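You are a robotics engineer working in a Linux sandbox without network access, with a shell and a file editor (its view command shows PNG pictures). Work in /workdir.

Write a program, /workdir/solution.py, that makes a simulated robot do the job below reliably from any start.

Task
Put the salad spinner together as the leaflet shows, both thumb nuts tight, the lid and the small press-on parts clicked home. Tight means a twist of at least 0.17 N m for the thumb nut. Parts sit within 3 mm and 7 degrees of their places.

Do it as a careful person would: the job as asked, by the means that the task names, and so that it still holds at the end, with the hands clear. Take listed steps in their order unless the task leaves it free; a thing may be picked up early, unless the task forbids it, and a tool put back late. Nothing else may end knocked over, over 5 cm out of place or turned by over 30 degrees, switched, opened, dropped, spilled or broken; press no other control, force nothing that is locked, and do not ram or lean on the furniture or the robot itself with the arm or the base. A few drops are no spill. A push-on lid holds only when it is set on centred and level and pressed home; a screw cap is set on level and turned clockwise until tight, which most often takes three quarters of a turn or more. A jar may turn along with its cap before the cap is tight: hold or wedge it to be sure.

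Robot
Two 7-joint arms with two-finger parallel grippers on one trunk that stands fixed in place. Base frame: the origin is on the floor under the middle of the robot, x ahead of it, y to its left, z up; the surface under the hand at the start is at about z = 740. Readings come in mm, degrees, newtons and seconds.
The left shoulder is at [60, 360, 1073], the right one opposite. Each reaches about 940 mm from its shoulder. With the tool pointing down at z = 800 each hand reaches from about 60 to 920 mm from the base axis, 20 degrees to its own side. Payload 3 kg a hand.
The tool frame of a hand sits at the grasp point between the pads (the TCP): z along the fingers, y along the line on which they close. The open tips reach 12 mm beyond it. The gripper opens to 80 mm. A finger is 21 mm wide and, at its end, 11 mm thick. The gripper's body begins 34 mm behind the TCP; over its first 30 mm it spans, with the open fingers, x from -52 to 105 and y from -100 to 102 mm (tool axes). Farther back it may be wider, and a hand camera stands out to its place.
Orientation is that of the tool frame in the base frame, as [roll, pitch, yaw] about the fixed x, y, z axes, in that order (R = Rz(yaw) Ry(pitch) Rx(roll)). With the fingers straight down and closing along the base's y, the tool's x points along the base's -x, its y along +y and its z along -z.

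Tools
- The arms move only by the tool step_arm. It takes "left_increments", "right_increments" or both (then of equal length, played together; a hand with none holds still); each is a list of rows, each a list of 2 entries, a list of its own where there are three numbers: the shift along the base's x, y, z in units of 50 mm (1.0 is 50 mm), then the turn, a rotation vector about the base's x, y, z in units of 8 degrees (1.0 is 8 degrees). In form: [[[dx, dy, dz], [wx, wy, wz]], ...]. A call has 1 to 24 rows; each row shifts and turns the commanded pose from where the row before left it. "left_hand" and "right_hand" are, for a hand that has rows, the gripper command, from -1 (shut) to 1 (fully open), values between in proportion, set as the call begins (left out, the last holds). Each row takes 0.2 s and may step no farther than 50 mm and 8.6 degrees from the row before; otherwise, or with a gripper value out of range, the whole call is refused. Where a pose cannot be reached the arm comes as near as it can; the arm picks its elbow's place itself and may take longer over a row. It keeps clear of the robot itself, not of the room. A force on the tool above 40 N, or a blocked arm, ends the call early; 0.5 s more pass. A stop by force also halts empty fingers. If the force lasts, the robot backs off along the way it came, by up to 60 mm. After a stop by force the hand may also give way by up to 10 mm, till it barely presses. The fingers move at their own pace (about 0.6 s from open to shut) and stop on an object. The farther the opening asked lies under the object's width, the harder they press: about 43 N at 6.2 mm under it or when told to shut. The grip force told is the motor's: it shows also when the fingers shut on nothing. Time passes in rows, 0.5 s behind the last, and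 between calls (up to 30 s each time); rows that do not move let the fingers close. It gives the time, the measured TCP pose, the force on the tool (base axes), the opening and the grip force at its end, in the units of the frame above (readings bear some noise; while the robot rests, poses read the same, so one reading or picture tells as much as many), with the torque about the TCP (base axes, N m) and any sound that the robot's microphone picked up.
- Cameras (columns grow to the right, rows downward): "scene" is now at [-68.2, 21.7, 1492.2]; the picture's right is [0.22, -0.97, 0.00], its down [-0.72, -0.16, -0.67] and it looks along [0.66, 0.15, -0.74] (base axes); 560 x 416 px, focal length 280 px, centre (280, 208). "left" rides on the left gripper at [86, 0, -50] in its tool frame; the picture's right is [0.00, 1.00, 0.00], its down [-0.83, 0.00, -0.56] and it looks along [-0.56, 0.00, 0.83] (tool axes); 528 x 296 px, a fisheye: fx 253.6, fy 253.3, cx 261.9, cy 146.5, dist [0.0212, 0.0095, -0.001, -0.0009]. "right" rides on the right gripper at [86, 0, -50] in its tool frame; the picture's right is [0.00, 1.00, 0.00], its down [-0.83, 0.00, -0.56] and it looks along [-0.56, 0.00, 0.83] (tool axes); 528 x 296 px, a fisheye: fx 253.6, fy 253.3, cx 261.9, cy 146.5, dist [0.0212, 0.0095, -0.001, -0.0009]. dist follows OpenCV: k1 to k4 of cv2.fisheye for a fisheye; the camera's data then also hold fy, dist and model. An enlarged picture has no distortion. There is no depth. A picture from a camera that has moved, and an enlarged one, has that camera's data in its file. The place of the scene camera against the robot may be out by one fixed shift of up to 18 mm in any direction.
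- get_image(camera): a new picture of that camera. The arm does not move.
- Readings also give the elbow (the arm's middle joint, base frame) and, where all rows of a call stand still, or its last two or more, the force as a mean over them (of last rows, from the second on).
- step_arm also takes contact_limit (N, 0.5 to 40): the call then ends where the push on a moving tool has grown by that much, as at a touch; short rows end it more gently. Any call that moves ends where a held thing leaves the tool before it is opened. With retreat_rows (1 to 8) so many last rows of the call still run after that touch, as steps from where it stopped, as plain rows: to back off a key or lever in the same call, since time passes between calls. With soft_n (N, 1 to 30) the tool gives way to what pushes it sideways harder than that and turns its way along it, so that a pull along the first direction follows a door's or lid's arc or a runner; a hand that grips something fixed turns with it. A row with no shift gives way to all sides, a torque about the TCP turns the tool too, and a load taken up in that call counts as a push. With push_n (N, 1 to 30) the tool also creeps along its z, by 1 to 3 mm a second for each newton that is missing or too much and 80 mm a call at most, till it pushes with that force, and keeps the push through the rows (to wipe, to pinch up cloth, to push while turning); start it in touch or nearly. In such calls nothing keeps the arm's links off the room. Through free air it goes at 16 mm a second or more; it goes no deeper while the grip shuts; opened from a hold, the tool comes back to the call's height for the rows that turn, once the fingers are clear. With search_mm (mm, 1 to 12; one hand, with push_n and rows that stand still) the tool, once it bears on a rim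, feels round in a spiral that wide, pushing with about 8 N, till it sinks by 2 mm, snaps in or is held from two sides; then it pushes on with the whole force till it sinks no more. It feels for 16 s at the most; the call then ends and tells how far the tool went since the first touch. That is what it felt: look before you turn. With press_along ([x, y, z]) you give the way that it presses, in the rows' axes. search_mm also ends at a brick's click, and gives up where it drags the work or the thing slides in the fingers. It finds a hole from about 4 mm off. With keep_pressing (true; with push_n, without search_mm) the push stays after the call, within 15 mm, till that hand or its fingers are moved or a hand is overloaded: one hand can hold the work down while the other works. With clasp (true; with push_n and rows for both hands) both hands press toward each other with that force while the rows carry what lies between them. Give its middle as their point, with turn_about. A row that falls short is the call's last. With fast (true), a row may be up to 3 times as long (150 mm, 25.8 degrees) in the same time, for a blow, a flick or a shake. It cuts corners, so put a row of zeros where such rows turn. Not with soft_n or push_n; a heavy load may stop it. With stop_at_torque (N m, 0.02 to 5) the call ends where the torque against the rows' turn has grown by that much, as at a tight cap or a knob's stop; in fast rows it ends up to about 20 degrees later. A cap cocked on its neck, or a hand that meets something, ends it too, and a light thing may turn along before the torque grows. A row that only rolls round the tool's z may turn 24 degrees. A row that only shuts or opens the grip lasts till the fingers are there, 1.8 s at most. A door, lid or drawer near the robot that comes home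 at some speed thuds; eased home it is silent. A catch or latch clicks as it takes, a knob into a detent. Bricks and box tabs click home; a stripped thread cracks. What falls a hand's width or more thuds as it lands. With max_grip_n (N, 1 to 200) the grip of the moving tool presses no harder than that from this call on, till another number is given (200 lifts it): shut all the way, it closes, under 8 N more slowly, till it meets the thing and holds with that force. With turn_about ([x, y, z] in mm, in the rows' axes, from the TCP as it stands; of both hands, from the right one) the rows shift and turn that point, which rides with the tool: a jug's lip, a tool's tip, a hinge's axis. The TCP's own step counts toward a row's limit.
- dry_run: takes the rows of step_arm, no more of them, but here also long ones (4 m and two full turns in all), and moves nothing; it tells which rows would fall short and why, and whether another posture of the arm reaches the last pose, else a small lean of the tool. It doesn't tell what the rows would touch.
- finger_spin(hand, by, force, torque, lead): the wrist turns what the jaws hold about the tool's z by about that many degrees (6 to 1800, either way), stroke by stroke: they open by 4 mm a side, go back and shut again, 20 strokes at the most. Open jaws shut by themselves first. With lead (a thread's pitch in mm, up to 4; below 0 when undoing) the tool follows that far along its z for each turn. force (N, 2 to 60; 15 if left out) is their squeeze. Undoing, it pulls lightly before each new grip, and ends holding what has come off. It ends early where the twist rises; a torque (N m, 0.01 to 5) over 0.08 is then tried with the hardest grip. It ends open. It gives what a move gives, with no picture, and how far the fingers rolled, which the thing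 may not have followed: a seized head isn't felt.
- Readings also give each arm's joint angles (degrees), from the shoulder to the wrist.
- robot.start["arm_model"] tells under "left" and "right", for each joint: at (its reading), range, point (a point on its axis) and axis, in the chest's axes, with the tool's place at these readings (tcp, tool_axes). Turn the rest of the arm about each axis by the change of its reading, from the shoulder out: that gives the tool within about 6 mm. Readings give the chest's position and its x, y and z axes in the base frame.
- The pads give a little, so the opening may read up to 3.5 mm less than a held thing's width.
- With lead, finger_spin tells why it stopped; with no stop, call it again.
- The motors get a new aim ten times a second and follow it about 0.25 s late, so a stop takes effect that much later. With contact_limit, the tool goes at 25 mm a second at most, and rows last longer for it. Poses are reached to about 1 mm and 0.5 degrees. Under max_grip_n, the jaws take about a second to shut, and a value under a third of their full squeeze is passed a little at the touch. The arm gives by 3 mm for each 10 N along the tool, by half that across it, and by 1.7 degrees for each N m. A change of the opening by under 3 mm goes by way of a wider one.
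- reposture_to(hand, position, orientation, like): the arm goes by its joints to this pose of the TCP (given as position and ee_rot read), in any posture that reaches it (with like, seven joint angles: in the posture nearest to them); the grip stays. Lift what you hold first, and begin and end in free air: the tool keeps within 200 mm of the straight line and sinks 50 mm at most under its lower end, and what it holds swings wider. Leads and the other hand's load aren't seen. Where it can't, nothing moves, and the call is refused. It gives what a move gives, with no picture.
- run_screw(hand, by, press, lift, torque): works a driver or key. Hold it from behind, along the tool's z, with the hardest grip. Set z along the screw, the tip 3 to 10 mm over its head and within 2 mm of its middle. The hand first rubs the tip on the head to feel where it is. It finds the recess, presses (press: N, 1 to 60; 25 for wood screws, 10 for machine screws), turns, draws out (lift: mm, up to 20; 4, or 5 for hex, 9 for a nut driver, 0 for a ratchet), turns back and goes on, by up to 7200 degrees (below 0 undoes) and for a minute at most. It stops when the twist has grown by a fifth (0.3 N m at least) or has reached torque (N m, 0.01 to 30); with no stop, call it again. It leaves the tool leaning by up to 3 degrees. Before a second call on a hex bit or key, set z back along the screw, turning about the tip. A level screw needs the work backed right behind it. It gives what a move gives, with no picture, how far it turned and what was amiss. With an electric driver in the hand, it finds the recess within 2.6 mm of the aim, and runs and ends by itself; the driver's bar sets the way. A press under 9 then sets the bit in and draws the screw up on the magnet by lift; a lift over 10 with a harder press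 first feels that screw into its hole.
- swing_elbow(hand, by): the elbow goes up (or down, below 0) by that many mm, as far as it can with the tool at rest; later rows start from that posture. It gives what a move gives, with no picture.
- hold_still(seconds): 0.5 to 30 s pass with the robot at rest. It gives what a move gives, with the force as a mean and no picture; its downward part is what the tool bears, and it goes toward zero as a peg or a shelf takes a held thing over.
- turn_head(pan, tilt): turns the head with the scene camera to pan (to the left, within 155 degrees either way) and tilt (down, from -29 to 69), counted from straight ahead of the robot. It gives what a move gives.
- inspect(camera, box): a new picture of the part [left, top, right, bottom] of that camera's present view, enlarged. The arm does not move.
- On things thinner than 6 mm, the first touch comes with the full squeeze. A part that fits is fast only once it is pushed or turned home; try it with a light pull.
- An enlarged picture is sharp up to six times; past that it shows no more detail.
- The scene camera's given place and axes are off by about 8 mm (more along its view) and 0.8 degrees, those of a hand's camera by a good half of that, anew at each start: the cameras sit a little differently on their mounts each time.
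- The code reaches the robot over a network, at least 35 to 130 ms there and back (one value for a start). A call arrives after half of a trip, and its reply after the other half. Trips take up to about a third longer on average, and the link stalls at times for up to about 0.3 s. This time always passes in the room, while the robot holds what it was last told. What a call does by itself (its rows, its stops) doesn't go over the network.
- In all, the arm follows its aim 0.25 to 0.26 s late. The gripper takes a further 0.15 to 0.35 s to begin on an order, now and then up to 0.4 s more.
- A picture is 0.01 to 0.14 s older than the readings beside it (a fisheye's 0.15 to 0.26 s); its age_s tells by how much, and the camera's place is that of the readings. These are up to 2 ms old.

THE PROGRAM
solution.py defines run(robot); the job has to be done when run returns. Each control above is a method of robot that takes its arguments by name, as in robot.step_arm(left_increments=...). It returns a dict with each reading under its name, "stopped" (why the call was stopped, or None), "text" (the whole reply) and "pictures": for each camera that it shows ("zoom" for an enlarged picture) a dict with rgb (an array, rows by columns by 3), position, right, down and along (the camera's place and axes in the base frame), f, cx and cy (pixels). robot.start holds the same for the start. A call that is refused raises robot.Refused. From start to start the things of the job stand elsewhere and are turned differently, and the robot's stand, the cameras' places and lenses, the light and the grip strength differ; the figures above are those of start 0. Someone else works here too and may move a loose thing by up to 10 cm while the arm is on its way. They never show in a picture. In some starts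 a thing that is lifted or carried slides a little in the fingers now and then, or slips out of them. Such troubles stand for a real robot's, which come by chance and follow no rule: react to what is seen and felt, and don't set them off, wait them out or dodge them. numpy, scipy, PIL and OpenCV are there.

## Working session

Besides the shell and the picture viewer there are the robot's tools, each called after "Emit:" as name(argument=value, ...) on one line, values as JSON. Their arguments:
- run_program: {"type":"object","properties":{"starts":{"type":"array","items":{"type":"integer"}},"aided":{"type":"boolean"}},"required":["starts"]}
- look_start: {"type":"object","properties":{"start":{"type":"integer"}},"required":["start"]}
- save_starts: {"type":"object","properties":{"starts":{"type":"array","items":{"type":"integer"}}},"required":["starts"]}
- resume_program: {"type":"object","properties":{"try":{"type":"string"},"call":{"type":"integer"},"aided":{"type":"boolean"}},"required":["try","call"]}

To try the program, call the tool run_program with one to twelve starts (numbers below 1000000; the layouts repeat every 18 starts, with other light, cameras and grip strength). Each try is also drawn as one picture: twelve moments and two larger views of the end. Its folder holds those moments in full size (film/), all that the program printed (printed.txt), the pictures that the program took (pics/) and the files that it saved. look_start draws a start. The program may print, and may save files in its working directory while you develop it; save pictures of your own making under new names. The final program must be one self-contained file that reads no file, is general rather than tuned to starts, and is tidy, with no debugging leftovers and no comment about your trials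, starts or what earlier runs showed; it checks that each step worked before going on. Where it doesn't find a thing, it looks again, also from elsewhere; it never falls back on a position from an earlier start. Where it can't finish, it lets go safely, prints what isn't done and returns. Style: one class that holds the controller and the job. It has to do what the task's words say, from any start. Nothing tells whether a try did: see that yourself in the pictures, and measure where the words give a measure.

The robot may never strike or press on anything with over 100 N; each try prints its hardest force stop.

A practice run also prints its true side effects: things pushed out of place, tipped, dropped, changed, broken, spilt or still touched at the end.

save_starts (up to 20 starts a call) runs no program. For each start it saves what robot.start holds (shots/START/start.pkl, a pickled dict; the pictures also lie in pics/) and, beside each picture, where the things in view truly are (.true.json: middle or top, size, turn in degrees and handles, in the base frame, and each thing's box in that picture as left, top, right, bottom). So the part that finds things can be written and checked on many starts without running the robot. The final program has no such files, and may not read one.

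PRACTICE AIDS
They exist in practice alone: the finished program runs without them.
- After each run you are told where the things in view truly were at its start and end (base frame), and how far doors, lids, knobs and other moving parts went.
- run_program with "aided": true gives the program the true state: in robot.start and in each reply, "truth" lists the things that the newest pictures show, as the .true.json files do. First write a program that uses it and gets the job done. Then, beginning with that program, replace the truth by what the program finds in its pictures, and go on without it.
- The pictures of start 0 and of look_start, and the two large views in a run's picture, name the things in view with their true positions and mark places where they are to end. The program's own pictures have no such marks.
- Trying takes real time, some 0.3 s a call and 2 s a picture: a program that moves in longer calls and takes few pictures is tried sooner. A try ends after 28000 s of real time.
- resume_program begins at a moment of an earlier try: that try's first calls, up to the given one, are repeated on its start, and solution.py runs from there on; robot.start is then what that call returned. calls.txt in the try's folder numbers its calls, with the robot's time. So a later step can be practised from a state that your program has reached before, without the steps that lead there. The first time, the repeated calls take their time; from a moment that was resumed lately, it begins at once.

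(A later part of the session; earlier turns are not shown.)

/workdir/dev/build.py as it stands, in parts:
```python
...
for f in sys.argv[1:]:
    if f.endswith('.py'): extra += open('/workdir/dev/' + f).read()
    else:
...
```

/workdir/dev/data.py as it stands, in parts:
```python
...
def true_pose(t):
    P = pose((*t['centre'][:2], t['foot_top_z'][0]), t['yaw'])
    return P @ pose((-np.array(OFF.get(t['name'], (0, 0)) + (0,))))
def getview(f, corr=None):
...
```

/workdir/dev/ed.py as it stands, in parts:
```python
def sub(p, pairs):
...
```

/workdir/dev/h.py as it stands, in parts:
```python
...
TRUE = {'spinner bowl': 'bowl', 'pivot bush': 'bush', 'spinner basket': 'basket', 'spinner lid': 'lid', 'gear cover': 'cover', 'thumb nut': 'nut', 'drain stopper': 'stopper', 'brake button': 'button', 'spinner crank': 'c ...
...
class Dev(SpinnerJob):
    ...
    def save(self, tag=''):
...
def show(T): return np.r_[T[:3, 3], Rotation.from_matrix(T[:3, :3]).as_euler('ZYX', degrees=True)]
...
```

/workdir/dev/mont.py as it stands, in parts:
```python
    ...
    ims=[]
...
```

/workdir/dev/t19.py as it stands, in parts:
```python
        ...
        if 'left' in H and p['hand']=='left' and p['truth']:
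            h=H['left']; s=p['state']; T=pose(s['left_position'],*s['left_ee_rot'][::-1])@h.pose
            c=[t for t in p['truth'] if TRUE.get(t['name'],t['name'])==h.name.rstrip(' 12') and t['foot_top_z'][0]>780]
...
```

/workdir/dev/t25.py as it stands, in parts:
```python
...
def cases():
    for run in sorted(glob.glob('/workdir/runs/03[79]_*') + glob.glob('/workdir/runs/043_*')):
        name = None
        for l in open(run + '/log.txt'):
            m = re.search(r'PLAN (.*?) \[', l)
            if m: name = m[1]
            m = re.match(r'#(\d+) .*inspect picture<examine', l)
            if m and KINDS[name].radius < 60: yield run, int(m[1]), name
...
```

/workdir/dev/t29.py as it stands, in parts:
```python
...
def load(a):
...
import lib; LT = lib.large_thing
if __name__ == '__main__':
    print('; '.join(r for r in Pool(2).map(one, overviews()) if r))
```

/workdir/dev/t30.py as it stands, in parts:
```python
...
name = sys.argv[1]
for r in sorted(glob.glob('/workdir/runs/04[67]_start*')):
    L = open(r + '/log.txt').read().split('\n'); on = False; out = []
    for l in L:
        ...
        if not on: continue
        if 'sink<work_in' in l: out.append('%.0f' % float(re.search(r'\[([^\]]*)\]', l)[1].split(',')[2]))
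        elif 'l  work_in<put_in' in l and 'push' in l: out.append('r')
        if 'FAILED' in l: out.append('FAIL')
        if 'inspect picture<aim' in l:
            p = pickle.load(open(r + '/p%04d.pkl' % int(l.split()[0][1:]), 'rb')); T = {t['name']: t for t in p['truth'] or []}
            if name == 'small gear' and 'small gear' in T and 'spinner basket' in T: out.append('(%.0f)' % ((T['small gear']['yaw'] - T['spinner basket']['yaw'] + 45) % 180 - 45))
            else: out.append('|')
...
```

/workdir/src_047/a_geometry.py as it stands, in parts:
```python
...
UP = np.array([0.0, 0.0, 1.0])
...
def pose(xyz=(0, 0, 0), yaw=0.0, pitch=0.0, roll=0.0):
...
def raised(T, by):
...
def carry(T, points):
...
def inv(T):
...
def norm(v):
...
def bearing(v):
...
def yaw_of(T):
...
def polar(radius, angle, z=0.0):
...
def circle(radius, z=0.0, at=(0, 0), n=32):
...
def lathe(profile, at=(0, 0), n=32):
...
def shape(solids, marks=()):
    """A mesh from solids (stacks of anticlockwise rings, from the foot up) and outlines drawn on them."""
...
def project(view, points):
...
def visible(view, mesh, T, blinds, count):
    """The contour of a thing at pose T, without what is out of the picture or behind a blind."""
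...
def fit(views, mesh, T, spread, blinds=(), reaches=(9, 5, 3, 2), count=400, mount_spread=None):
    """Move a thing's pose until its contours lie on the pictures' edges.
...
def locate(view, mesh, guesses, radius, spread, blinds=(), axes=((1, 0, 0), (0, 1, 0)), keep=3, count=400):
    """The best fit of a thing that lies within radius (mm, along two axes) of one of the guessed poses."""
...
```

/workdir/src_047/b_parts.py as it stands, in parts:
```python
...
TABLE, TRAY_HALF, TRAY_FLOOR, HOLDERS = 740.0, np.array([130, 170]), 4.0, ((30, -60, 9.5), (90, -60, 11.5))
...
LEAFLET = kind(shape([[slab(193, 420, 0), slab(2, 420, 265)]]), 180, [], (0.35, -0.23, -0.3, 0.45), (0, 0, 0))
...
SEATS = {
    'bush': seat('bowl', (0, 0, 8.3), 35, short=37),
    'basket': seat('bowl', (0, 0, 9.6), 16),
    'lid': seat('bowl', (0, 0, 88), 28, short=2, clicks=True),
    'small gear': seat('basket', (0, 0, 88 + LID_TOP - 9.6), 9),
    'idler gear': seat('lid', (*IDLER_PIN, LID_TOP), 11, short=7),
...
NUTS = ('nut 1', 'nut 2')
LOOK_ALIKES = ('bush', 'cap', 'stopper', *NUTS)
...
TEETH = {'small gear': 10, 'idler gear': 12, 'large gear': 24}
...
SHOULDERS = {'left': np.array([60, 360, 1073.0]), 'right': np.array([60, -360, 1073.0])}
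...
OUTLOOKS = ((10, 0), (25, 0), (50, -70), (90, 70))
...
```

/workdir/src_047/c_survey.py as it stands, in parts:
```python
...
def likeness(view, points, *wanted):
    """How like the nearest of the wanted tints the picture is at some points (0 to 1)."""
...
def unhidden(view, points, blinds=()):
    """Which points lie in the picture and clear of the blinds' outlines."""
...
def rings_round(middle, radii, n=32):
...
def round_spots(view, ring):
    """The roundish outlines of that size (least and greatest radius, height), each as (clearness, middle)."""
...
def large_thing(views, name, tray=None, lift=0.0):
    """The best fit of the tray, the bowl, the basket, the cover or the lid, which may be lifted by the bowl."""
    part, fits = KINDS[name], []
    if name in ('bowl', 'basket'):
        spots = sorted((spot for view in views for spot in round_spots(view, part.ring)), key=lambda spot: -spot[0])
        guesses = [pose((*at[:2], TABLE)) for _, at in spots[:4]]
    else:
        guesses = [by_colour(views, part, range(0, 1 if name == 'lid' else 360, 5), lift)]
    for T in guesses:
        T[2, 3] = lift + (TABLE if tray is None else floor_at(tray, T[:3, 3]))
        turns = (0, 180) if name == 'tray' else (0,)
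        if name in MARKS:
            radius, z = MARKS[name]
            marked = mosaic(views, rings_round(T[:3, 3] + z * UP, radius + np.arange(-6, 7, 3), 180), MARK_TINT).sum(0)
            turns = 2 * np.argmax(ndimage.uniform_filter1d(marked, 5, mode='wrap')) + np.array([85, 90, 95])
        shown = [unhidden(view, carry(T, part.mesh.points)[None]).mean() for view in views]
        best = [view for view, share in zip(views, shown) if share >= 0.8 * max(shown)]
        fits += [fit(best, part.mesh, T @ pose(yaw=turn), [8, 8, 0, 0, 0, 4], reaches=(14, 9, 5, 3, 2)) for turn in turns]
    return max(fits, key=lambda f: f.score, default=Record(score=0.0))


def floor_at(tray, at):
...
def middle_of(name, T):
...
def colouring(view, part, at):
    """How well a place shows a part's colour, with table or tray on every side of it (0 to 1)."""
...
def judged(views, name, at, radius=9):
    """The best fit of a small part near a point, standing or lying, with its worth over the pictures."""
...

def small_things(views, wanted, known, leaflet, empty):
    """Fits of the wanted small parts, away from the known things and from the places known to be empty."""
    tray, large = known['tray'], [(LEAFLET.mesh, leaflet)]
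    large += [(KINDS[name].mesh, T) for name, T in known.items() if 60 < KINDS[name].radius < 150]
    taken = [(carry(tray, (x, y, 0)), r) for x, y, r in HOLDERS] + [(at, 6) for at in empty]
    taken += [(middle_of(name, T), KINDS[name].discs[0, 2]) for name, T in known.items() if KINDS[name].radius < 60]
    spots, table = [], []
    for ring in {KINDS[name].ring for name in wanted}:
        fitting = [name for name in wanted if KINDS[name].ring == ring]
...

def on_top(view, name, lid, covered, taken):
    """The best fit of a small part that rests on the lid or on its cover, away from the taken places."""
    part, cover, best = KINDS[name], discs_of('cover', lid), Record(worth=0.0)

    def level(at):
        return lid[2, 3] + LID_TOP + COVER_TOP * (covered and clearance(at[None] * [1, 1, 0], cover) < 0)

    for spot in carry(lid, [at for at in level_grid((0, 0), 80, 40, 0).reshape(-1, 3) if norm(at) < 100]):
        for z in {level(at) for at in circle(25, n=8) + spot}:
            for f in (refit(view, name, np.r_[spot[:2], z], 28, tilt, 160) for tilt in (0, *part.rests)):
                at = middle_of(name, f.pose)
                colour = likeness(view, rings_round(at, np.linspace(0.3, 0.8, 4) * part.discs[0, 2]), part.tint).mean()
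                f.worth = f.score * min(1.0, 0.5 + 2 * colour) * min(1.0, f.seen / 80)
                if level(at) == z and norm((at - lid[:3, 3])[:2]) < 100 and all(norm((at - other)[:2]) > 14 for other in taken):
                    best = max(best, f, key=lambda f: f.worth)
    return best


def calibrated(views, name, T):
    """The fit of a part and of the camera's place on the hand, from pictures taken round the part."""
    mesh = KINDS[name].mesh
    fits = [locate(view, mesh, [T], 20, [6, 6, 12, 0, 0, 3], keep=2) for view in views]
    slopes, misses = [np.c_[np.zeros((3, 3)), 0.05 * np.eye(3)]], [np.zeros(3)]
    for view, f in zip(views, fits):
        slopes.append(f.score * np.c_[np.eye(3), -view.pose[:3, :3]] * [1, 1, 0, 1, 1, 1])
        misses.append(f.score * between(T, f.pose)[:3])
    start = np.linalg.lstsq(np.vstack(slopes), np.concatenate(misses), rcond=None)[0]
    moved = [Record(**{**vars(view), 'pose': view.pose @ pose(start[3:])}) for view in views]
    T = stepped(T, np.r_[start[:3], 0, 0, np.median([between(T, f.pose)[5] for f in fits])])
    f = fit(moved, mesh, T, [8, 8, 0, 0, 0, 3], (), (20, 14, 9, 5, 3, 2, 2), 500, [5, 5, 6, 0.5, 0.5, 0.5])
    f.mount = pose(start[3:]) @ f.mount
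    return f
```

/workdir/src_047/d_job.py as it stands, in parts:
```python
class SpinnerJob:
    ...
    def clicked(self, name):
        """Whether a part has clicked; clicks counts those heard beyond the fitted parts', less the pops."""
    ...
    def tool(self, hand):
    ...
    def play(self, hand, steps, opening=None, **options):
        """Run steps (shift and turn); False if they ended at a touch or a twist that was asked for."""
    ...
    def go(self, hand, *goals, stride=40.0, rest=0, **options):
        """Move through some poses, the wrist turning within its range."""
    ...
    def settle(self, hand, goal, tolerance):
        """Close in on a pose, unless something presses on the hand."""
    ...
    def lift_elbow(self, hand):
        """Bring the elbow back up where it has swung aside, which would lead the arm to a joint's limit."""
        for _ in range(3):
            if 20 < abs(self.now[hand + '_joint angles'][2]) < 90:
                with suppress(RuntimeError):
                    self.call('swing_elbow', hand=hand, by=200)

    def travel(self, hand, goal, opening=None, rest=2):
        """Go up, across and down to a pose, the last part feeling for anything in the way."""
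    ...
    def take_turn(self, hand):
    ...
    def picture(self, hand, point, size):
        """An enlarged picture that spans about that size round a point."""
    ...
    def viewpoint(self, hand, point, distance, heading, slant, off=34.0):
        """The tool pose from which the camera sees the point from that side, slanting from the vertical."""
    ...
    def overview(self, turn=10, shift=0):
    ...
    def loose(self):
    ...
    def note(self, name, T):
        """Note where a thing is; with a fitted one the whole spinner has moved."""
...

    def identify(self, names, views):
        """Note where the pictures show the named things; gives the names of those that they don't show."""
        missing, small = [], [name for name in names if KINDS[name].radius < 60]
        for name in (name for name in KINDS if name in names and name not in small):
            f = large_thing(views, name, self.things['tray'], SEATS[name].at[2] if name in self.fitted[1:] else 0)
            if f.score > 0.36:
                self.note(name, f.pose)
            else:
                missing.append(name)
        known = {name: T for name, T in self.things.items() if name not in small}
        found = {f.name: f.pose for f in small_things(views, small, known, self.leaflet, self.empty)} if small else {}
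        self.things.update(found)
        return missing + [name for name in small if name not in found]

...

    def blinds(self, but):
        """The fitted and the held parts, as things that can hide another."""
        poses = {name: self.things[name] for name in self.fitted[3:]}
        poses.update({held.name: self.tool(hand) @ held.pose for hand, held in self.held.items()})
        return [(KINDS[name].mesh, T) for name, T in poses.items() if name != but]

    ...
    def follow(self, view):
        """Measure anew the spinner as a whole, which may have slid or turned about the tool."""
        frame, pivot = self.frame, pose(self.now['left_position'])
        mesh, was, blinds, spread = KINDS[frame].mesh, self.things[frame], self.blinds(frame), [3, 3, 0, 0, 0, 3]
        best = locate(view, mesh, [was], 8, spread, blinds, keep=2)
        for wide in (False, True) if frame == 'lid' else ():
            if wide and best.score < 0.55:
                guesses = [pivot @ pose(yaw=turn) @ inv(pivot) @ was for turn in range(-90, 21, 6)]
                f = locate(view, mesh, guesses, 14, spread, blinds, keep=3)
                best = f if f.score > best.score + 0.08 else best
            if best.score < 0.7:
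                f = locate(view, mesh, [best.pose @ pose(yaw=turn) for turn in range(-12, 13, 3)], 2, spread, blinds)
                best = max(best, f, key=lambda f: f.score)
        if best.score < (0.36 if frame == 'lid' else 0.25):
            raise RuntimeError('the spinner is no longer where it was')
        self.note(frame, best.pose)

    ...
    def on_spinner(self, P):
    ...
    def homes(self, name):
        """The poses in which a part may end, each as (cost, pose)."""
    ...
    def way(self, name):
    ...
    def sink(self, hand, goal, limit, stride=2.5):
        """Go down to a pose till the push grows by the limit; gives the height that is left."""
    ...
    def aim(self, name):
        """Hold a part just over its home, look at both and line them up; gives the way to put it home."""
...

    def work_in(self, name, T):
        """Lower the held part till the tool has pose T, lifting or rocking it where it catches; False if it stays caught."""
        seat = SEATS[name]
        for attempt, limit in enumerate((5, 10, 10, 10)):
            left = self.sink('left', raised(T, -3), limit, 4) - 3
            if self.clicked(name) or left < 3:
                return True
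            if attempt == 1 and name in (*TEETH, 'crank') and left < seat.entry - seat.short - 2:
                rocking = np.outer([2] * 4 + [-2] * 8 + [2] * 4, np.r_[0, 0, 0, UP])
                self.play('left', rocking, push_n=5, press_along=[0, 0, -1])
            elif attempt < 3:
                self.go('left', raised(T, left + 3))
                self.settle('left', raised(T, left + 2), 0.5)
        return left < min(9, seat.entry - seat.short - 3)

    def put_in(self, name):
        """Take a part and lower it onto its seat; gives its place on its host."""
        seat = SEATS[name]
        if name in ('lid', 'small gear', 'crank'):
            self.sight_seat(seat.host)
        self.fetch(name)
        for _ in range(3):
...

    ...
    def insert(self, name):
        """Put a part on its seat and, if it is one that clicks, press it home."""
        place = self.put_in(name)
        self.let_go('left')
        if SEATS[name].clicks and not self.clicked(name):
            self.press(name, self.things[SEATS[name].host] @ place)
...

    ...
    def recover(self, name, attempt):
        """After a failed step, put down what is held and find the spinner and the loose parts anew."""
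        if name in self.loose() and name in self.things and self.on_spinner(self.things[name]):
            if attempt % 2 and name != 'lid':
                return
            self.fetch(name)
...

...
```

```bash
cd /workdir/dev; cat > /tmp/e1.py <<'E'
import sys; sys.path.insert(0, '/workdir/dev')
from ed import sub
sub('c_survey.py', [
("""            turns = 2 * np.argmax(ndimage.uniform_filter1d(marked, 5, mode='wrap')) + np.array([85, 90, 95])
""", """            marked = ndimage.uniform_filter1d(marked, 5, mode='wrap')
            peaks = [k for k in np.argsort(-marked) if marked[k] == ndimage.maximum_filter1d(marked, 15, mode='wrap')[k]]
            turns = [2 * k + turn for k in peaks[:3 if name == 'lid' else 1] for turn in (85, 90, 95)]
"""),
(("def small_things(", "def on_top("), '''def covers(name, T):
    """The discs (middle, radius) that a small part takes up."""
    return [(carry(T, (x, y, KINDS[name].height / 2)), r) for x, y, r, _ in KINDS[name].discs]


def is_taken(at, taken):
    return any(norm(at[:2] - middle[:2]) < radius + 4 for middle, radius in taken)


def small_things(views, wanted, known, leaflet, empty):
    """Fits of the wanted small parts, away from the known things and from the places known to be empty."""
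    tray, large = known['tray'], [(LEAFLET.mesh, leaflet)]
    large += [(KINDS[name].mesh, T) for name, T in known.items() if 60 < KINDS[name].radius < 150]
    taken = [(carry(tray, (x, y, 0)), r) for x, y, r in HOLDERS] + [(at, 6) for at in empty]
    taken += [disc for name, T in known.items() if KINDS[name].radius < 60 for disc in covers(name, T)]
    spots, tried, table, found = [], [], [], []
    for ring in {KINDS[name].ring for name in wanted}:
        fitting = [name for name in wanted if KINDS[name].ring == ring]
        for view in views:
            spots += [(clearness * max(colouring(view, KINDS[name], at) for name in fitting), at, fitting)
                      for clearness, at in round_spots(view, ring)]
    for _, at, fitting in sorted(spots, key=lambda spot: -spot[0]):
        outline = rings_round(at, [KINDS[fitting[0]].ring[1]])
        shown = sorted((view for view in views if unhidden(view, outline, large).mean() > 0.75),
                       key=lambda view: norm(at - view.pose[:3, 3]))[:3]
        if not shown or is_taken(at, taken + tried):
            continue
        colours = {name: np.mean([colouring(view, KINDS[name], at) for view in shown]) for name in fitting}
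        fits = {name: judged(shown, name, np.r_[at[:2], floor_at(tray, at)])
                for name in fitting if colours[name] > max(0.15, 0.4 * max(colours.values()))}
        table.append([fits.get(name, Record(worth=0.0)) for name in wanted])
        best = max(table[-1], key=lambda f: f.worth)
        tried += [(at, 6)] + (covers(best.name, best.pose) if best.worth > 0.55 else [])
        if len(table) >= len(wanted) + 8:
            break
    worths = np.array([[f.worth for f in row] for row in table]).reshape(-1, len(wanted))
    for f in sorted((table[i][k] for i, k in zip(*linear_sum_assignment(-worths))), key=lambda f: -f.worth):
        if f.worth > 0.4 and not is_taken(middle_of(f.name, f.pose), taken):
            found.append(f)
            taken += covers(f.name, f.pose)
    return found


'''),
])
sub('d_job.py', [
(("    def identify(", "    def blinds("), '''    def identify(self, names, views, least=0.0):
        """Note where the pictures show the named things; gives the names of those that they don't show."""
        missing, small = [], [name for name in names if KINDS[name].radius < 60]
        for name in (name for name in KINDS if name in names and name not in small):
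            f = large_thing(views, name, self.things['tray'], SEATS[name].at[2] if name in self.fitted[1:] else 0)
            if f.score > 0.36:
                self.note(name, f.pose)
            else:
                missing.append(name)
        known = {name: T for name, T in self.things.items() if name not in small}
        fits = small_things(views, small, known, self.leaflet, self.empty) if small else ()
        found = {f.name: f.pose for f in fits if f.worth > least}
        self.things.update(found)
        return missing + [name for name in small if name not in found]

    def look_on_top(self, name):
        """Look for a part in or on the spinner; False if it is not there."""
        part, point = KINDS[name], carry(self.things['bowl'], 100 * UP)
        self.take_turn('left')
        self.travel('left', self.viewpoint('left', point, 245, bearing(point - SHOULDERS['left']) + 10, 10), 80)
        view = self.picture('left', point, 240)
        with suppress(RuntimeError):
            self.follow(view)
        view.blinds += self.blinds(name)
        home = self.homes(name)[0][1]
        if name == 'bush' or part.radius > 60:
            f = near_home(view, name, home)
        else:
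            taken = [self.things[other][:3, 3] for other in self.fitted[3:] if other in LOOK_ALIKES]
            f = on_top(view, name, self.things['lid'], 'cover' in self.fitted, taken + self.empty)
        if f.worth > 0.45:
            self.things[name] = f.pose
            if name in ('bush', *NUTS) and norm((f.pose - home)[:2, 3]) < 5:
                self.fitted.append(name)
        return f.worth > 0.45

    def find(self, names, views, others=()):
        """Find things in the pictures, or else on the spinner or from other sides; the others are noted if they show."""
        missing = [name for name in self.identify([*names, *others], views, 0.58) if name in names]
        if self.frame not in missing and self.to_do[0] in missing and self.look_on_top(self.to_do[0]):
            missing.remove(self.to_do[0])
        for outlook in (None, *OUTLOOKS[1:]):
            if missing:
                missing = self.identify(missing, self.overview(*outlook) if outlook else views)
        if missing:
            raise RuntimeError('not found: ' + ', '.join(missing))

'''),
("""        for wide in (False, True) if frame == 'lid' else ():
            if wide and best.score < 0.55:
                guesses = [pivot @ pose(yaw=turn) @ inv(pivot) @ was for turn in range(-90, 21, 6)]
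""", """        for wide in (False, True) if frame == 'lid' else ():
            if wide and best.score < 0.55:
                guesses = [pivot @ pose(yaw=turn) @ inv(pivot) @ was for turn in range(-90, 21, 6)]
                guesses += [was @ pose(yaw=turn) for turn in range(0, 360, 8)]
"""),
(("    def work_in(", "    def put_in("), '''    def work_in(self, name, T, side):
        """Lower the held part till the tool has pose T; False if it stays caught.

        Where it catches, it is lifted and tried a little aside, or rocked if it is partly on.
        """
        seat, goal = SEATS[name], T
        for attempt, limit in enumerate((5, 10, 10, 10, 10, 10)):
            left = self.sink('left', raised(goal, -3), limit, 4) - 3
            entered = left < seat.entry - seat.short - 2
            if self.clicked(name) or left < 3:
                return True
            if attempt == 1 and name in (*TEETH, 'crank') and entered:
                rocking = np.outer([2] * 4 + [-2] * 8 + [2] * 4, np.r_[0, 0, 0, UP])
                self.play('left', rocking, push_n=5, press_along=[0, 0, -1])
            elif attempt == 5 or attempt >= 3 and entered:
                break
            else:
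                goal = pose(polar(1.2, side + 90 * attempt)) @ T if attempt and not entered else goal
                self.go('left', raised(goal, left + 3))
                self.settle('left', raised(goal, left + 2), 0.5)
        return left < min(9, seat.entry - seat.short - 3)

'''),
("""        for _ in range(3):
            way, self.clicks = self.aim(name), min(self.clicks, 0)
            if seat.short > seat.entry or self.work_in(name, raised(way.tool, seat.short)):
""", """        for side in (0, 225, 110):
            way, self.clicks = self.aim(name), min(self.clicks, 0)
            if seat.short > seat.entry or self.work_in(name, raised(way.tool, seat.short), side):
"""),
('''        """Put a part on its seat and, if it is one that clicks, press it home."""
''', '''        """Put a part on its seat and, if it is one that clicks, press it home."""
        if name in self.fitted:
            return
'''),
('''        """After a failed step, put down what is held and find the spinner and the loose parts anew."""
''', '''        """After a failed step, put down what is held and find the spinner and the loose parts anew."""
        if name in self.loose() and name not in self.things and self.on_spinner(self.tool('left')):
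            self.look_on_top(name)
'''),
])
sub('c_survey.py', [("def calibrated(", '''def near_home(view, name, home):
    """The best fit of the bush on its pin, or of a large part that has come down on or near its seat."""
    part = KINDS[name]
    if name == 'bush':
        f = locate(view, part.mesh, [home], 2, [1, 1, 1, 0, 0, 0])
        colour = likeness(view, rings_round(carry(f.pose, part.height * UP), (5.5, 6.5)), part.tint).mean()
        return Record(pose=f.pose, worth=f.score * min(1.0, 0.2 + 2 * colour))
    guesses = [raised(home, by) @ pose(yaw=turn) for by in (0, 12, 24) for turn in range(-24, 25, 8)]
    f = locate(view, part.mesh, guesses, 45, [5, 5, 8, 6, 6, 6], keep=6)
    return Record(pose=f.pose, worth=f.score)


def calibrated(''')])
E
python /tmp/e1.py; cd /workdir; python dev/build.py h.py e10.py; cd dev; export OMP_NUM_THREADS=1 OPENBLAS_NUM_THREADS=1; timeout 560 python t29.py | tr ';' '\n' | awk '/BAD/{print} {n++} END{print n}'
```

```text
 043_3:787 lid10 0.18 1101mm -98d 1s BAD
 043_3:821 lid10 0.23 1093mm 116d 1s BAD
 043_3:851 lid10 0.05 1603mm 143d 1s BAD
 043_3:882 lid10 0.21 1106mm -169d 1s BAD
 043_3:908 lid10 0.15 1100mm 117d 1s BAD
 043_3:930 lid10 0.05 1579mm 116d 1s BAD
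 043_3:955 lid10 0.05 1601mm 136d 1s BAD
 043_3:980 lid10 0.22 1105mm -127d 1s BAD
 047_39:346 bowl1 0.45 1mm 6d 1s BAD
 047_39:422 bowl1 0.42 2mm 6d 2s BAD
115
```

```bash
cd /workdir/dev; python lg.py 047_42 585-725 "/PLAN|locate|sink<|FAILED|FITTED|snap" | cut -c1-150 | grep -v "locate lid" | head -60;  python tr.py 047_42 585-725 stopper lid | cut -c1-150 | sed -n '1,5p;16,30p'
```

```text
#587 locate cap [516.7 -250.3 740 0.9] moved [-4.2 0.3 0 0 0 0.9] score 0.26 301 
#587 locate cap [514.3 -251.3 750 14.7 90 0.] moved [-13.2 -0.7 0 0 0 -165.3] score 0.34 305 
#587 locate stopper [520.9 -250.3 740 -0.8] moved [0 0.4 0 0 0 -0.8] score 0.74 280 
#587 locate stopper [507.2 -247.8 745.9 -9.3 60 0.] moved [-23.2 2.8 0 -0 -0 170.7] score 0.58 251 
#589 l sink<grasp [520.9 -249.2 769.6] [180 0.2 -0.7] F [0.6 -1 0.6] w 34.5 
#591 l sink<grasp [521.5 -250.5 765.2] [179.8 -0.2 -1] F [0.4 0.8 0.5] w 34.5 
#597 locate stopper [520.8 264.9 855.6 -15.9 -0 -0.1] moved [-1.7 0.4 -0.5 0.2 -0.2 -0.] score 0.74 219 
#597 locate stopper [523 266.2 854.5 -15.9 0.2 0.4] moved [0.6 1.7 4.4 0.7 -0.1 0.] score 0.28 244 
#598 l sink<aim [526.4 265.4 873.4] [179.5 0 -16.6] F [0.2 -0.3 0.2] w 22.6 
#601 l sink<work_in [525.6 265.1 868.2] [179.9 0.2 -16.6] F [-0.9 0.2 0.9] w 22.6 {'stopped': 'row 3 (left hand): TOUCH'} 
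#603 l sink<work_in [526.2 265 868.2] [179.5 -0.1 -16.6] F [-1.1 1 1.3] w 22.6 {'stopped': 'row 4 (left hand): TOUCH'} 
#605 l sink<work_in [526.4 265.3 868.1] [179.5 -0.1 -16.6] F [-0.2 0 0] w 22.6 {'stopped': 'row 4 (left hand): TOUCH'} 
#611 l sink<work_in [526.4 265.1 868.2] [179.7 0.3 -16.6] F [-0.1 0.5 2.3] w 22.6 {'stopped': 'row 3 (left hand): TOUCH'} 
#616 locate stopper [523.6 265.7 855.9 -6.5 -0.1 -0.3] moved [-1.9 0.3 -0.3 0 -0.4 -0.] score 0.77 217 
#616 locate stopper [525.6 267.3 855.8 -6.5 0.3 0.] moved [0.2 1.9 5.6 0.4 -0 -0.] score 0.33 240 
#617 l sink<aim [526.3 265.5 873] [179.9 0.3 -6.7] F [0.1 -0.1 -0.6] w 22.3 
#618 l sink<work_in [526.2 265.8 868.1] [179.9 0.3 -6.7] F [-0.4 0 1] w 22.3 {'stopped': 'row 3 (left hand): TOUCH'} 
#621 l sink<work_in [525.9 265.2 868.1] [179.6 0.2 -6.7] F [0.6 0 0.5] w 22.6 {'stopped': 'row 3 (left hand): TOUCH'} 
#624 l sink<work_in [526.2 265.3 868.2] [179.4 0.7 -7.2] F [-0.2 0 1.2] w 22.6 {'stopped': 'row 4 (left hand): TOUCH'} 
#627 l sink<work_in [526 265.6 868.2] [179.8 0.2 -6.8] F [0.7 -0.6 0.4] w 22 {'stopped': 'row 3 (left hand): TOUCH'} 
#632 locate stopper [523.5 264.6 858.7 -6.6 -0.1 -0.] moved [-1.7 0.1 -0.3 0 -0.4 -0.] score 0.76 215 
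#632 locate stopper [525.5 266.4 856.8 -6.6 0.5 0.2] moved [0.3 1.9 3.8 0.4 0.1 -0.] score 0.29 244 
#633 l sink<aim [526.3 264.6 873.6] [179.7 0.2 -6.8] F [-0.1 0.6 -1] w 22.5 
#635 l sink<work_in [526.2 265.5 868.2] [179.7 0.2 -6.8] F [-0.5 -0.4 0.2] w 22.5 {'stopped': 'row 3 (left hand): TOUCH'} 
#638 l sink<work_in [526.2 265.1 868.1] [179.8 0.2 -6.8] F [-0.1 1.2 2.8] w 22.2 {'stopped': 'row 4 (left hand): TOUCH'} 
#643 l sink<work_in [526.2 265.7 868.2] [179.7 0.2 -6.8] F [0.4 1.4 1.6] w 22.2 {'stopped': 'row 3 (left hand): TOUCH'} 
#649 l sink<work_in [526.1 265.2 868] [179.8 0.2 -6.8] F [0.1 -0.2 1.2] w 22.2 {'stopped': 'row 4 (left hand): TOUCH'} 
#649 FAILED stopper the stopper does not go home [([526 265 856] [845 867] -89 0)] 
#654 l sink<put_down [651 -96.9 773.9] [179.8 0.3 82] F [0.7 0.3 0.2] w 22.2 
#655 l sink<put_down [649.8 -97.1 767.4] [-179.5 -0.1 82] F [-0.3 0.2 0.3] w 22.2 {'stopped': 'row 4 (left hand): TOUCH'} 
#688 locate crank [856.2 73.3 740 -127.5] moved [-0.1 -0.9 0 0 0 52.5] score 0.69 136 
#688 locate cap [852.6 70.9 740 -0.3] moved [-3.7 -3.4 0 0 0 -0.3] score 0.64 116 
#688 locate cap [864.2 69.4 750 134.3 90 0.] moved [1.4 -4.9 0 0 0 -45.7] score 0.60 126 
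#688 locate grip [508.6 91.1 740 0.] moved [0.9 1.7 0 0.] score 0.76 121 
#688 locate stopper [649.4 -97.5 744 -0.2] moved [-1.7 1 0 0 0 -0.2] score 0.64 101 
#688 locate stopper [660.4 -104.4 749.9 150.8 60 0.] moved [-0.2 -5.9 0 -0 0 -29.2] score 0.67 114 
#688 locate cap [653.2 -98 744 0.] moved [2.1 0.4 0 0.] score 0.73 116 
#688 locate cap [660 -99.5 754 168.1 90 0.] moved [2.4 -1 0 0 -0 -11.9] score 0.65 126 
#688 locate stopper [515.5 -68.8 744 -0.2] moved [-0.8 -1.1 0 0 0 -0.2] score 0.63 101 
#688 locate stopper [505.1 -74 749.9 32.8 60 -0.] moved [-20.8 -6.3 0 0 -0 -147.2] score 0.57 124 
#688 locate crank [513.6 -65.9 744 -158.7] moved [-2.7 1.8 0 0 0 21.3] score 0.36 134 
#688 locate cap [516.2 -66.9 744 -0.2] moved [-0.1 0.9 0 0 0 -0.2] score 0.75 115 
#688 locate cap [510.9 -66.3 754 -4.9 90 0.] moved [-11.9 1.4 0 0 0 175.1] score 0.70 127 
#688 locate stopper [491.4 53.7 744 -0.] moved [0.7 1.3 0 0 0 -0.] score 0.39 101 
#688 locate stopper [480.5 50.2 749.9 18.1 60 -0.] moved [-19.8 -2.2 0 -0 -0 -161.9] score 0.41 117 
#688 locate cap [487.8 53.3 744 -0.1] moved [-2.9 0.9 0 0 0 -0.1] score 0.40 117 
#688 locate cap [483.9 62.8 754 -55.5 90 0.] moved [-13.3 10.4 0 0 0 124.5] score 0.48 160 
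#688 locate stopper [802.4 52.1 744 -0.] moved [1.9 -0.6 0 0 0 -0.] score 0.36 102 
#688 locate stopper [812.3 48.8 749.9 161.9 60 0.] moved [2.2 -3.8 0 0 -0 -18.1] score 0.31 109 
#688 locate crank [798.9 54 744 -12.8] moved [-1.6 1.4 0 0 0 167.2] score 0.34 134 
#688 locate cap [802.2 52.3 744 0.2] moved [1.7 -0.4 0 0 0 0.2] score 0.36 117 
#688 locate cap [815 48.3 754 -179.3 90 0.] moved [8 -4.4 0 -0 -0 0.7] score 0.54 160 
#688 locate cap [450.9 -379.7 740 0.2] moved [0.2 -2.2 0 0 0 0.2] score 0.42 117 
#688 locate cap [450 -369.7 750 -77.2 90 0.] moved [-7.2 7.8 0 -0 -0 102.8] score 0.58 160 
#688 locate stopper [496.1 -177.2 744 0.1] moved [4.4 5.3 0 0 0 0.1] score 0.32 97 
#688 locate stopper [491.1 -189.6 749.9 74 60 0.] moved [-10.1 -7.1 0 -0 0 -106.] score 0.40 110 
#688 locate cap [492 -181.7 744 0.] moved [0.3 0.8 0 0.] score 0.33 118 
#688 locate cap [482.3 -180.3 754 28.2 90 0.] moved [-15.9 2.2 0 -0 -0 -151.8] score 0.38 125 
#688 locate stopper [800.7 -177.1 744 -0.2] moved [-2.6 1.7 0 0 0 -0.2] score 0.39 98 
#688 locate stopper [805.8 -186.9 749.9 119.1 60 -0.] moved [-7.1 -8.2 0 0 -0 -60.9] score 0.48 122 
587 [spinner lid] [585 224 866] z827 y-96 t0 | [drain stopper] [521 -250 751] z740 y-83 t0
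597 [spinner lid] [585 224 866] z827 y-96 t0 | [drain stopper] [523 264 868] z857 y-98 t0
616 [spinner lid] [585 224 866] z827 y-96 t0 | [drain stopper] [526 266 868] z857 y-89 t1
632 [spinner lid] [585 224 866] z827 y-96 t0 | [drain stopper] [526 264 871] z860 y-89 t0
663 [spinner lid] [585 224 866] z827 y-96 t0 | [drain stopper] [650 -97 755] z744 y-1 t0
700 [spinner lid] [585 224 866] z827 y-96 t0 | [drain stopper] [522 265 867] z856 y-17 t0
716 [spinner lid] [585 224 866] z827 y-96 t0 | [drain stopper] [527 265 869] z858 y-7 t0
```

```bash
cd /workdir/dev; cat > t31.py <<'E'
"""bias of the aim per kind: where the part truly is against its true seat when the tool is at the goal"""
from data import *
import re, collections
rows = collections.defaultdict(list)
def nums(s): return np.array([float(x) for x in s.replace(',', ' ').split()])
for r in sorted(glob.glob('/workdir/runs/04[67]_start*')):
    L = open(r + '/log.txt').read().split('\n'); name = None
    for i, l in enumerate(L):
        if 'INSERT' in l: name = l.split('INSERT ')[1]
        if 'inspect picture<aim' in l:
            n = int(l.split()[0][1:]); p = pickle.load(open(r + '/p%04d.pkl' % n, 'rb')); s = p['state']
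            tool = pose(s['left_position'], *s['left_ee_rot'][::-1])
            T = collections.defaultdict(list)
            for t in p['truth'] or []: T[TRUE.get(t['name'], t['name'])].append(t)
            key = name.rstrip(' 12')
            if not T[key] or not T['lid'] or name in ('bush', 'basket', 'lid', 'crank', 'cover', 'grip'): continue
            t = min(T[key], key=lambda t: norm(np.subtract(t['centre'], tool[:3, 3])))
            loc = [m for m in L[i + 1:i + 14] if m.startswith('#%d ' % n) and 'locate' in m]
            get = lambda m: (nums(re.search(r'\[([^\]]*)\]', m)[1]), float(re.search(r'score (\S+)', m)[1]))
            mine = [get(m) for m in loc if 'locate ' + ('nut 1' if key == 'nut' else key) in m][:2]; lids = [get(m) for m in loc if 'locate lid' in m]
            if len(mine) < 2 or not lids: continue
            e = mine[1][0] if mine[1][1] > 1.2 * mine[0][1] else mine[0][0]; lid = max(lids, key=lambda x: x[1])[0]
            at = {'button': (0, 0, 0), 'small gear': (0, 0, 0)}.get(name, SEATS[name].at * [1, 1, 0])
            P = true_pose({**T['lid'][0], 'name': 'lid'})
            ep = e[:3] - np.r_[t['centre'][:2], t['foot_top_z'][0]]; el = carry(pose(lid[:3], lid[3]), at) - carry(P, at)
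            R = pose(yaw=yaw_of(tool))[:3, :3].T
            rows[key].append(np.r_[R @ ep, R @ el, (R @ (ep - el))[:2], int(r.split('start')[-1])])
for k, v in rows.items():
    v = np.array(v); print(f'{k:11s}', len(v), 'part', np.median(v[:, :3], 0), 'seat', np.median(v[:, 3:6], 0), 'diff', np.median(v[:, 6:8], 0), 'sd', v[:, :8].std(0))
allv = np.vstack([v for v in rows.values()])
print([(int(s), np.median(allv[allv[:, 8] == s][:, [0, 2, 3, 6]], 0).round(1).tolist()) for s in np.unique(allv[:, 8])])
E
python t31.py
```

```text
small gear  32 part [-0.48  0.07  0.  ] seat [0.07 0.02 1.  ] diff [-0.51 -0.01] sd [0.44 0.42 0.32 0.66 0.45 0.   0.64 0.42]
idler gear  23 part [-0.14  0.05  0.1 ] seat [0.18 0.08 1.  ] diff [-0.36 -0.12] sd [0.54 0.29 0.41 0.44 0.37 0.   0.63 0.36]
large gear  23 part [-0.52 -0.19  0.  ] seat [ 0.04 -0.2   1.  ] diff [-0.55  0.15] sd [0.42 0.45 0.23 0.62 0.61 0.   0.6  0.57]
nut         48 part [-0.02 -0.03  0.  ] seat [ 0.39 -0.06  1.  ] diff [-0.46  0.01] sd [ 0.49  0.52  0.33  9.08 23.17  0.    8.95 23.05]
button      23 part [-0.94 -0.18 -0.2 ] seat [-0.04 -0.26  1.  ] diff [-0.95  0.23] sd [0.65 0.55 0.4  7.37 3.5  0.   7.42 3.31]
stopper     27 part [-1.08 -0.34 -0.7 ] seat [ 0.64 -0.01  1.  ] diff [-1.92 -0.24] sd [0.65 0.39 0.38 0.49 0.49 0.   0.74 0.5 ]
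cap         22 part [ 0.54 -0.07  0.2 ] seat [ 0.23 -0.24  1.  ] diff [0.33 0.04] sd [0.53 0.46 0.33 0.72 0.51 0.   0.77 0.52]
[(19, [-0.2, -0.2, 0.5, -1.3]), (20, [-0.3, -0.2, 0.2, -0.8]), (21, [-0.1, -0.2, 0.3, -0.3]), (24, [-0.2, 0.0, 0.7, -0.5]), (25, [-0.3, 0.1, 0.4, -0.7]), (27, [-0.1, 0.1, 0.3, -0.5]), (28, [-0.1, 0.2, 0.1, -0.5]), (29, [-0.3, 0.2, 0.0, -0.5]), (30, [-0.6, -0.2, -0.1, -0.5]), (31, [-0.4, 0.2, 0.4, -0.6]), (32, [-0.7, 0.0, 0.2, -1.0]), (33, [-0.7, 0.1, 0.2, -0.6]), (34, [-0.3, 0.2, 0.2, -0.2]), (35, [-0.1, 0.0, 0.5, -0.6]), (36, [-0.4, 0.0, -0.2, -0.3]), (37, [-0.1, -0.4, 0.8, -1.1]), (40, [-0.5, 0.2, -0.0, 0.3]), (41, [-0.5, -0.2, -0.0, -0.3]), (42, [-0.8, -0.5, 0.5, -0.8]), (44, [-0.4, -0.1, 0.1, -0.5]), (46, [-0.0, -0.2, 0.8, -0.7]), (49, [-0.5, -0.3, 0.2, -0.9]), (50, [-0.2, 0.1, 0.0, -0.4])]
```

```bash
cd /workdir/dev; sed -n 30,58p ../src/b_parts.py | head -5; grep -n "def plug" -A6 ../src/b_parts.py; grep -n "def rounded" -A6 ../src/b_parts.py; cat > /tmp/o.py <<'E'
import sys; sys.path.insert(0,'/workdir/dev')
from data import *
ims=[]
for run,n,name,P in [('047_start42',597,'stopper',pose((523,264.2,856.6),-15.9)),('047_start42',597,'stopper',pose((520.8,264.9,855.6),-15.9))]:
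    v=getview(f'/workdir/runs/{run}/p{n:04d}.pkl'); print(v.rgb.shape)
    k=4; im=cv2.resize(np.ascontiguousarray(v.rgb),None,fx=k,fy=k,interpolation=cv2.INTER_CUBIC)
    im=np.clip(255*(im/255.)**0.6,0,255).astype(np.uint8)
    line=visible(v,KINDS[name].mesh,P,(),120); u=project(v,carry(P,line.points))
    for q in u: cv2.circle(im,tuple(((q+.5)*k).astype(int)),2,(0,255,0),-1)
    c=(u.mean(0)*k).astype(int); h=330
    ims.append(cv2.resize(im[max(0,c[1]-h):c[1]+h,max(0,c[0]-h):c[0]+h][::-1,::-1],(520,520)))
from PIL import Image; Image.fromarray(np.hstack(ims)).save('/workdir/v/m.png')
E
python /tmp/o.py
```

```text
def bowl_shape(floor=True):
    key = [slab(width, 7.7, z) + [0, -97.7, 0] for width, z in ((15.5, 74), (15.5, 94), (8, 100))]
    pivot = [lathe([(10, 7.8), (10, 8.3)]), lathe(rounded(4, 8.3, 18, 1.5))]
    return shape([key, *pivot * floor], [circle(94, 99.5, n=96), *[circle(59.6, 1.5, n=64)] * floor])

16:def plug(stem, stem_top, head, top):
17-    return shape([lathe([(stem - 1, 0), (stem, 1), (stem, stem_top), (head, stem_top), (head, top - 1.7),
18-                         (head - 1.7, top)])])
19-
20-
21-def gear(count, root, tip, extras=(), marks=()):
22-    return shape([[teeth(count, root, tip, 2.8, z) for z in (0, 9)], lathe([(root + 0.1, 0), (root + 0.1, 10)], n=48),
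12:def rounded(radius, foot, top, fillet):
13-    return [(radius, foot), (radius, top - fillet), (radius - 0.3 * fillet, top - 0.3 * fillet), (radius - fillet, top)]
14-
15-
16-def plug(stem, stem_top, head, top):
17-    return shape([lathe([(stem - 1, 0), (stem, 1), (stem, stem_top), (head, stem_top), (head, top - 1.7),
18-                         (head - 1.7, top)])])
(528, 528, 3)
(528, 528, 3)
```

View /workdir/v/m.png

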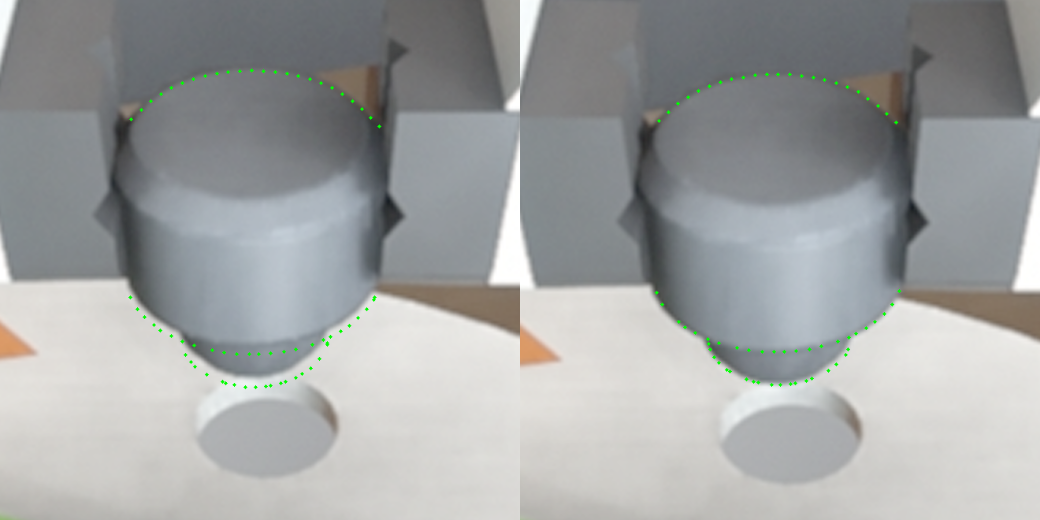

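```bash
cd /workdir/dev; cat > t32.py <<'E'
from data import *
import collections
first, last = collections.defaultdict(collections.Counter), collections.defaultdict(collections.Counter)
for r in sorted(glob.glob('/workdir/runs/04[67]_start*')):
    ps = sorted(glob.glob(r + '/p????.pkl'))
    if len(ps) < 80 or 'grip' not in pickle.load(open(sorted(glob.glob(r + '/s????.pkl'))[-1], 'rb'))['fitted']: continue
    for f in ps[:10]:
        for t in pickle.load(open(f, 'rb'))['truth']:
            if t['tilt'] < 1: first[t['name']][(*t['foot_top_z'], t['centre'][2])] += 1
    for t in pickle.load(open(ps[-1], 'rb'))['truth']: last[t['name']][(*t['foot_top_z'], t['centre'][2])] += 1
f = lambda c: ' '.join('%d-%d/%d x%d' % (*k, n) for k, n in c.most_common(3))
for n in last: print(f'{n:15s}', f(first[n]), ' => ', f(last[n]))
E
python t32.py; cat > t33.py <<'E'
"""fit plug parameters to aim pictures with the truth"""
from data import *
import re
from scipy.optimize import least_squares
def cases(name):
    out = []
    for r in sorted(glob.glob('/workdir/runs/04[67]_start*')):
        cur = None
        for l in open(r + '/log.txt'):
            if 'INSERT' in l: cur = l.strip().split('INSERT ')[1]
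            if cur == name and ('inspect picture<aim' in l or 'inspect picture<examine' in l):
                v = getview(r + '/p%04d.pkl' % int(l.split()[0][1:])); v.kind = 'aim' in l
                t = [t for t in v.truth if TRUE.get(t['name'], t['name']) == name]
                if t and t[0]['tilt'] < 1.5: out.append((v, pose((*t[0]['centre'][:2], np.mean(t[0]['foot_top_z']) - KINDS[name].height / 2), t[0]['yaw'])))
    return out
def plug2(stem, tip, lead, stem_top, head, top, ch): return shape([lathe([(tip, 0), (stem, lead), (stem, stem_top), (head, stem_top), (head, top - ch), (head - ch, top)])])
def report(cs, mesh):
    e = []
    for v, P in cs:
        f = fit([v], mesh, P, [1, 1, 0.4 if v.kind else 0, 0, 0, 0]); d = pose(yaw=yaw_of(v.tool))[:3, :3].T @ (f.pose - P)[:3, 3]; e.append([*d, f.score, v.kind])
    e = np.array(e); return [e[e[:, 4] == k, :4].mean(0).round(2).tolist() for k in (1, 0)]
if __name__ == '__main__':
    name = sys.argv[1]; cs = cases(name); print(len(cs), 'now', report(cs, KINDS[name].mesh))
    for a in sys.argv[2:]: print(a, report(cs, plug2(*map(float, a.split(',')))))
E
export OMP_NUM_THREADS=1 OPENBLAS_NUM_THREADS=1
python t33.py stopper 7.3,6.3,1,10,12,22,1.7 7.3,5.5,2,10,12,22,1.7 7.3,5.5,2,10,12,22,2.2 7.3,5,3,10,12,22,2 7,5.5,2,10,11.8,22,2  7.3,5.5,2,10.5,12,22,2 & python t33.py button 5.3,4.3,1,13.5,10,22.4,1.7 5.3,3.8,2,13.5,10,22.4,1.7 5.3,3.8,2,14,10,22.4,2 5.3,3.8,2,12.9,10,22.4,1.7 5,3.5,2,13.5,9.8,22.4,1.7 > /tmp/b.txt; wait; cat /tmp/b.txt
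```

```text
61 now [[-0.59, -0.24, -0.29, 0.67], [0.21, -0.18, 0.0, 0.71]]
7.3,6.3,1,10,12,22,1.7 [[0.41, -0.25, -0.06, 0.65], [0.43, -0.2, 0.0, 0.76]]
7.3,5.5,2,10,12,22,1.7 [[0.24, -0.26, -0.12, 0.81], [0.4, -0.19, 0.0, 0.79]]
7.3,5.5,2,10,12,22,2.2 [[0.51, -0.24, 0.25, 0.78], [0.03, -0.19, 0.0, 0.66]]
7.3,5,3,10,12,22,2 [[0.85, -0.24, 0.27, 0.76], [0.26, -0.19, 0.0, 0.73]]
7,5.5,2,10,11.8,22,2 [[0.73, -0.22, 0.32, 0.72], [0.39, -0.21, 0.0, 0.56]]
7.3,5.5,2,10.5,12,22,2 [[0.48, -0.21, 0.13, 0.65], [0.19, -0.19, 0.0, 0.63]]
52 now [[-0.47, -0.03, -0.16, 0.79], [0.03, -0.06, 0.0, 0.7]]
5.3,4.3,1,13.5,10,22.4,1.7 [[-0.04, -0.01, 0.0, 0.7], [0.09, -0.04, 0.0, 0.74]]
5.3,3.8,2,13.5,10,22.4,1.7 [[0.27, -0.02, 0.13, 0.8], [0.15, -0.03, 0.0, 0.76]]
5.3,3.8,2,14,10,22.4,2 [[0.35, -0.05, 0.24, 0.62], [0.31, -0.02, 0.0, 0.68]]
5.3,3.8,2,12.9,10,22.4,1.7 [[0.09, -0.04, 0.06, 0.81], [0.13, -0.01, 0.0, 0.73]]
5,3.5,2,13.5,9.8,22.4,1.7 [[0.74, 0.02, 0.32, 0.71], [0.38, -0.03, 0.0, 0.72]]Traceback (most recent call last):
  File "/workdir/dev/t32.py", line 9, in <module>
    if t['tilt'] < 1: first[t['name']][(*t['foot_top_z'], t['centre'][2])] += 1
       ~^^^^^^^^
KeyError: 'tilt'
```

```bash
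cd /workdir/dev; export OMP_NUM_THREADS=1 OPENBLAS_NUM_THREADS=1; sed -i "s/if t\['tilt'\] < 1/if t.get('tilt', 9) < 1/; s/for t in pickle.load(open(ps\[-1\], 'rb'))\['truth'\]: last/for t in [t for t in pickle.load(open(ps[-1], 'rb'))['truth'] if 'tilt' in t]: last/" t32.py; python t32.py; cat > t34.py <<'E'
from t33 import *
name = sys.argv[1]; x = np.array([float(a) for a in sys.argv[2].split(',')]); cs = cases(name)[::2]
def val(x): r = report2(plug2(*x)); return r
def report2(mesh): return np.mean([fit([v], mesh, P, [0.6, 0.6, 0.4 if v.kind else 0, 0, 0, 0], reaches=(5, 3, 2), count=200).score for v, P in cs])
best = val(x)
for step in (0.4, 0.2, 0.2):
    for k in range(7):
        for s in (1, -1):
            while True:
                y = x.copy(); y[k] += s * step; b = val(y)
                if b <= best + 0.001: break
                x, best = y, b
print(name, x, best, report(cases(name), plug2(*x)))
E
timeout 500 python t34.py stopper 7.3,5.5,2,10,12,22,1.7 > /tmp/a.txt & timeout 500 python t34.py button 5.3,3.8,2,13.1,10,22.4,1.7; wait; cat /tmp/a.txt
```

```text
spinner bowl    740-840/790 x220  =>  740-840/790 x22
pivot bush      740-756/748 x130 744-760/752 x90  =>  748-764/756 x22
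spinner basket  740-844/792 x220  =>  750-854/802 x12 749-854/802 x9 749-855/802 x1
small gear      740-750/745 x160 744-754/749 x60  =>  845-855/850 x22
idler gear      744-754/749 x110 740-750/745 x110  =>  845-855/850 x22
large gear      740-788/764 x140 744-792/768 x70 740-789/764 x10  =>  845-893/869 x22
gear cover      744-771/758 x220  =>  845-872/859 x22
spinner crank   740-767/753 x200 744-771/757 x20  =>  875-906/891 x12 876-905/891 x8 876-906/891 x2
spinner lid     740-816/778 x220  =>  827-904/866 x22
thumb nut       740-754/747 x330 744-758/751 x110  =>  861-875/868 x44
brake button    740-763/751 x190 744-767/755 x30  =>  860-883/871 x22
drain stopper   740-762/751 x110 744-766/755 x100  =>  836-858/847 x22
axle cap        740-753/746 x150 744-757/750 x70  =>  895-908/902 x14 894-907/901 x8
spinner grip    740-770/755 x120 744-774/759 x90  =>  885-916/900 x12 884-916/900 x10
gear tray       740-758/749 x74  =>  740-758/749 x7
spinner leaflet 740-1005/873 x27  =>  740-1005/873 x2
button [ 5.5  4.   2.4 13.5 10.  22.4  1.7] 0.7744544148237676 [[0.12, -0.02, 0.06, 0.78], [0.12, -0.03, 0.0, 0.77]]
stopper [ 7.1  5.5  2.   9.8 12.  22.   1.7] 0.8362135284371413 [[0.24, -0.26, -0.11, 0.84], [0.37, -0.19, 0.0, 0.82]]
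```

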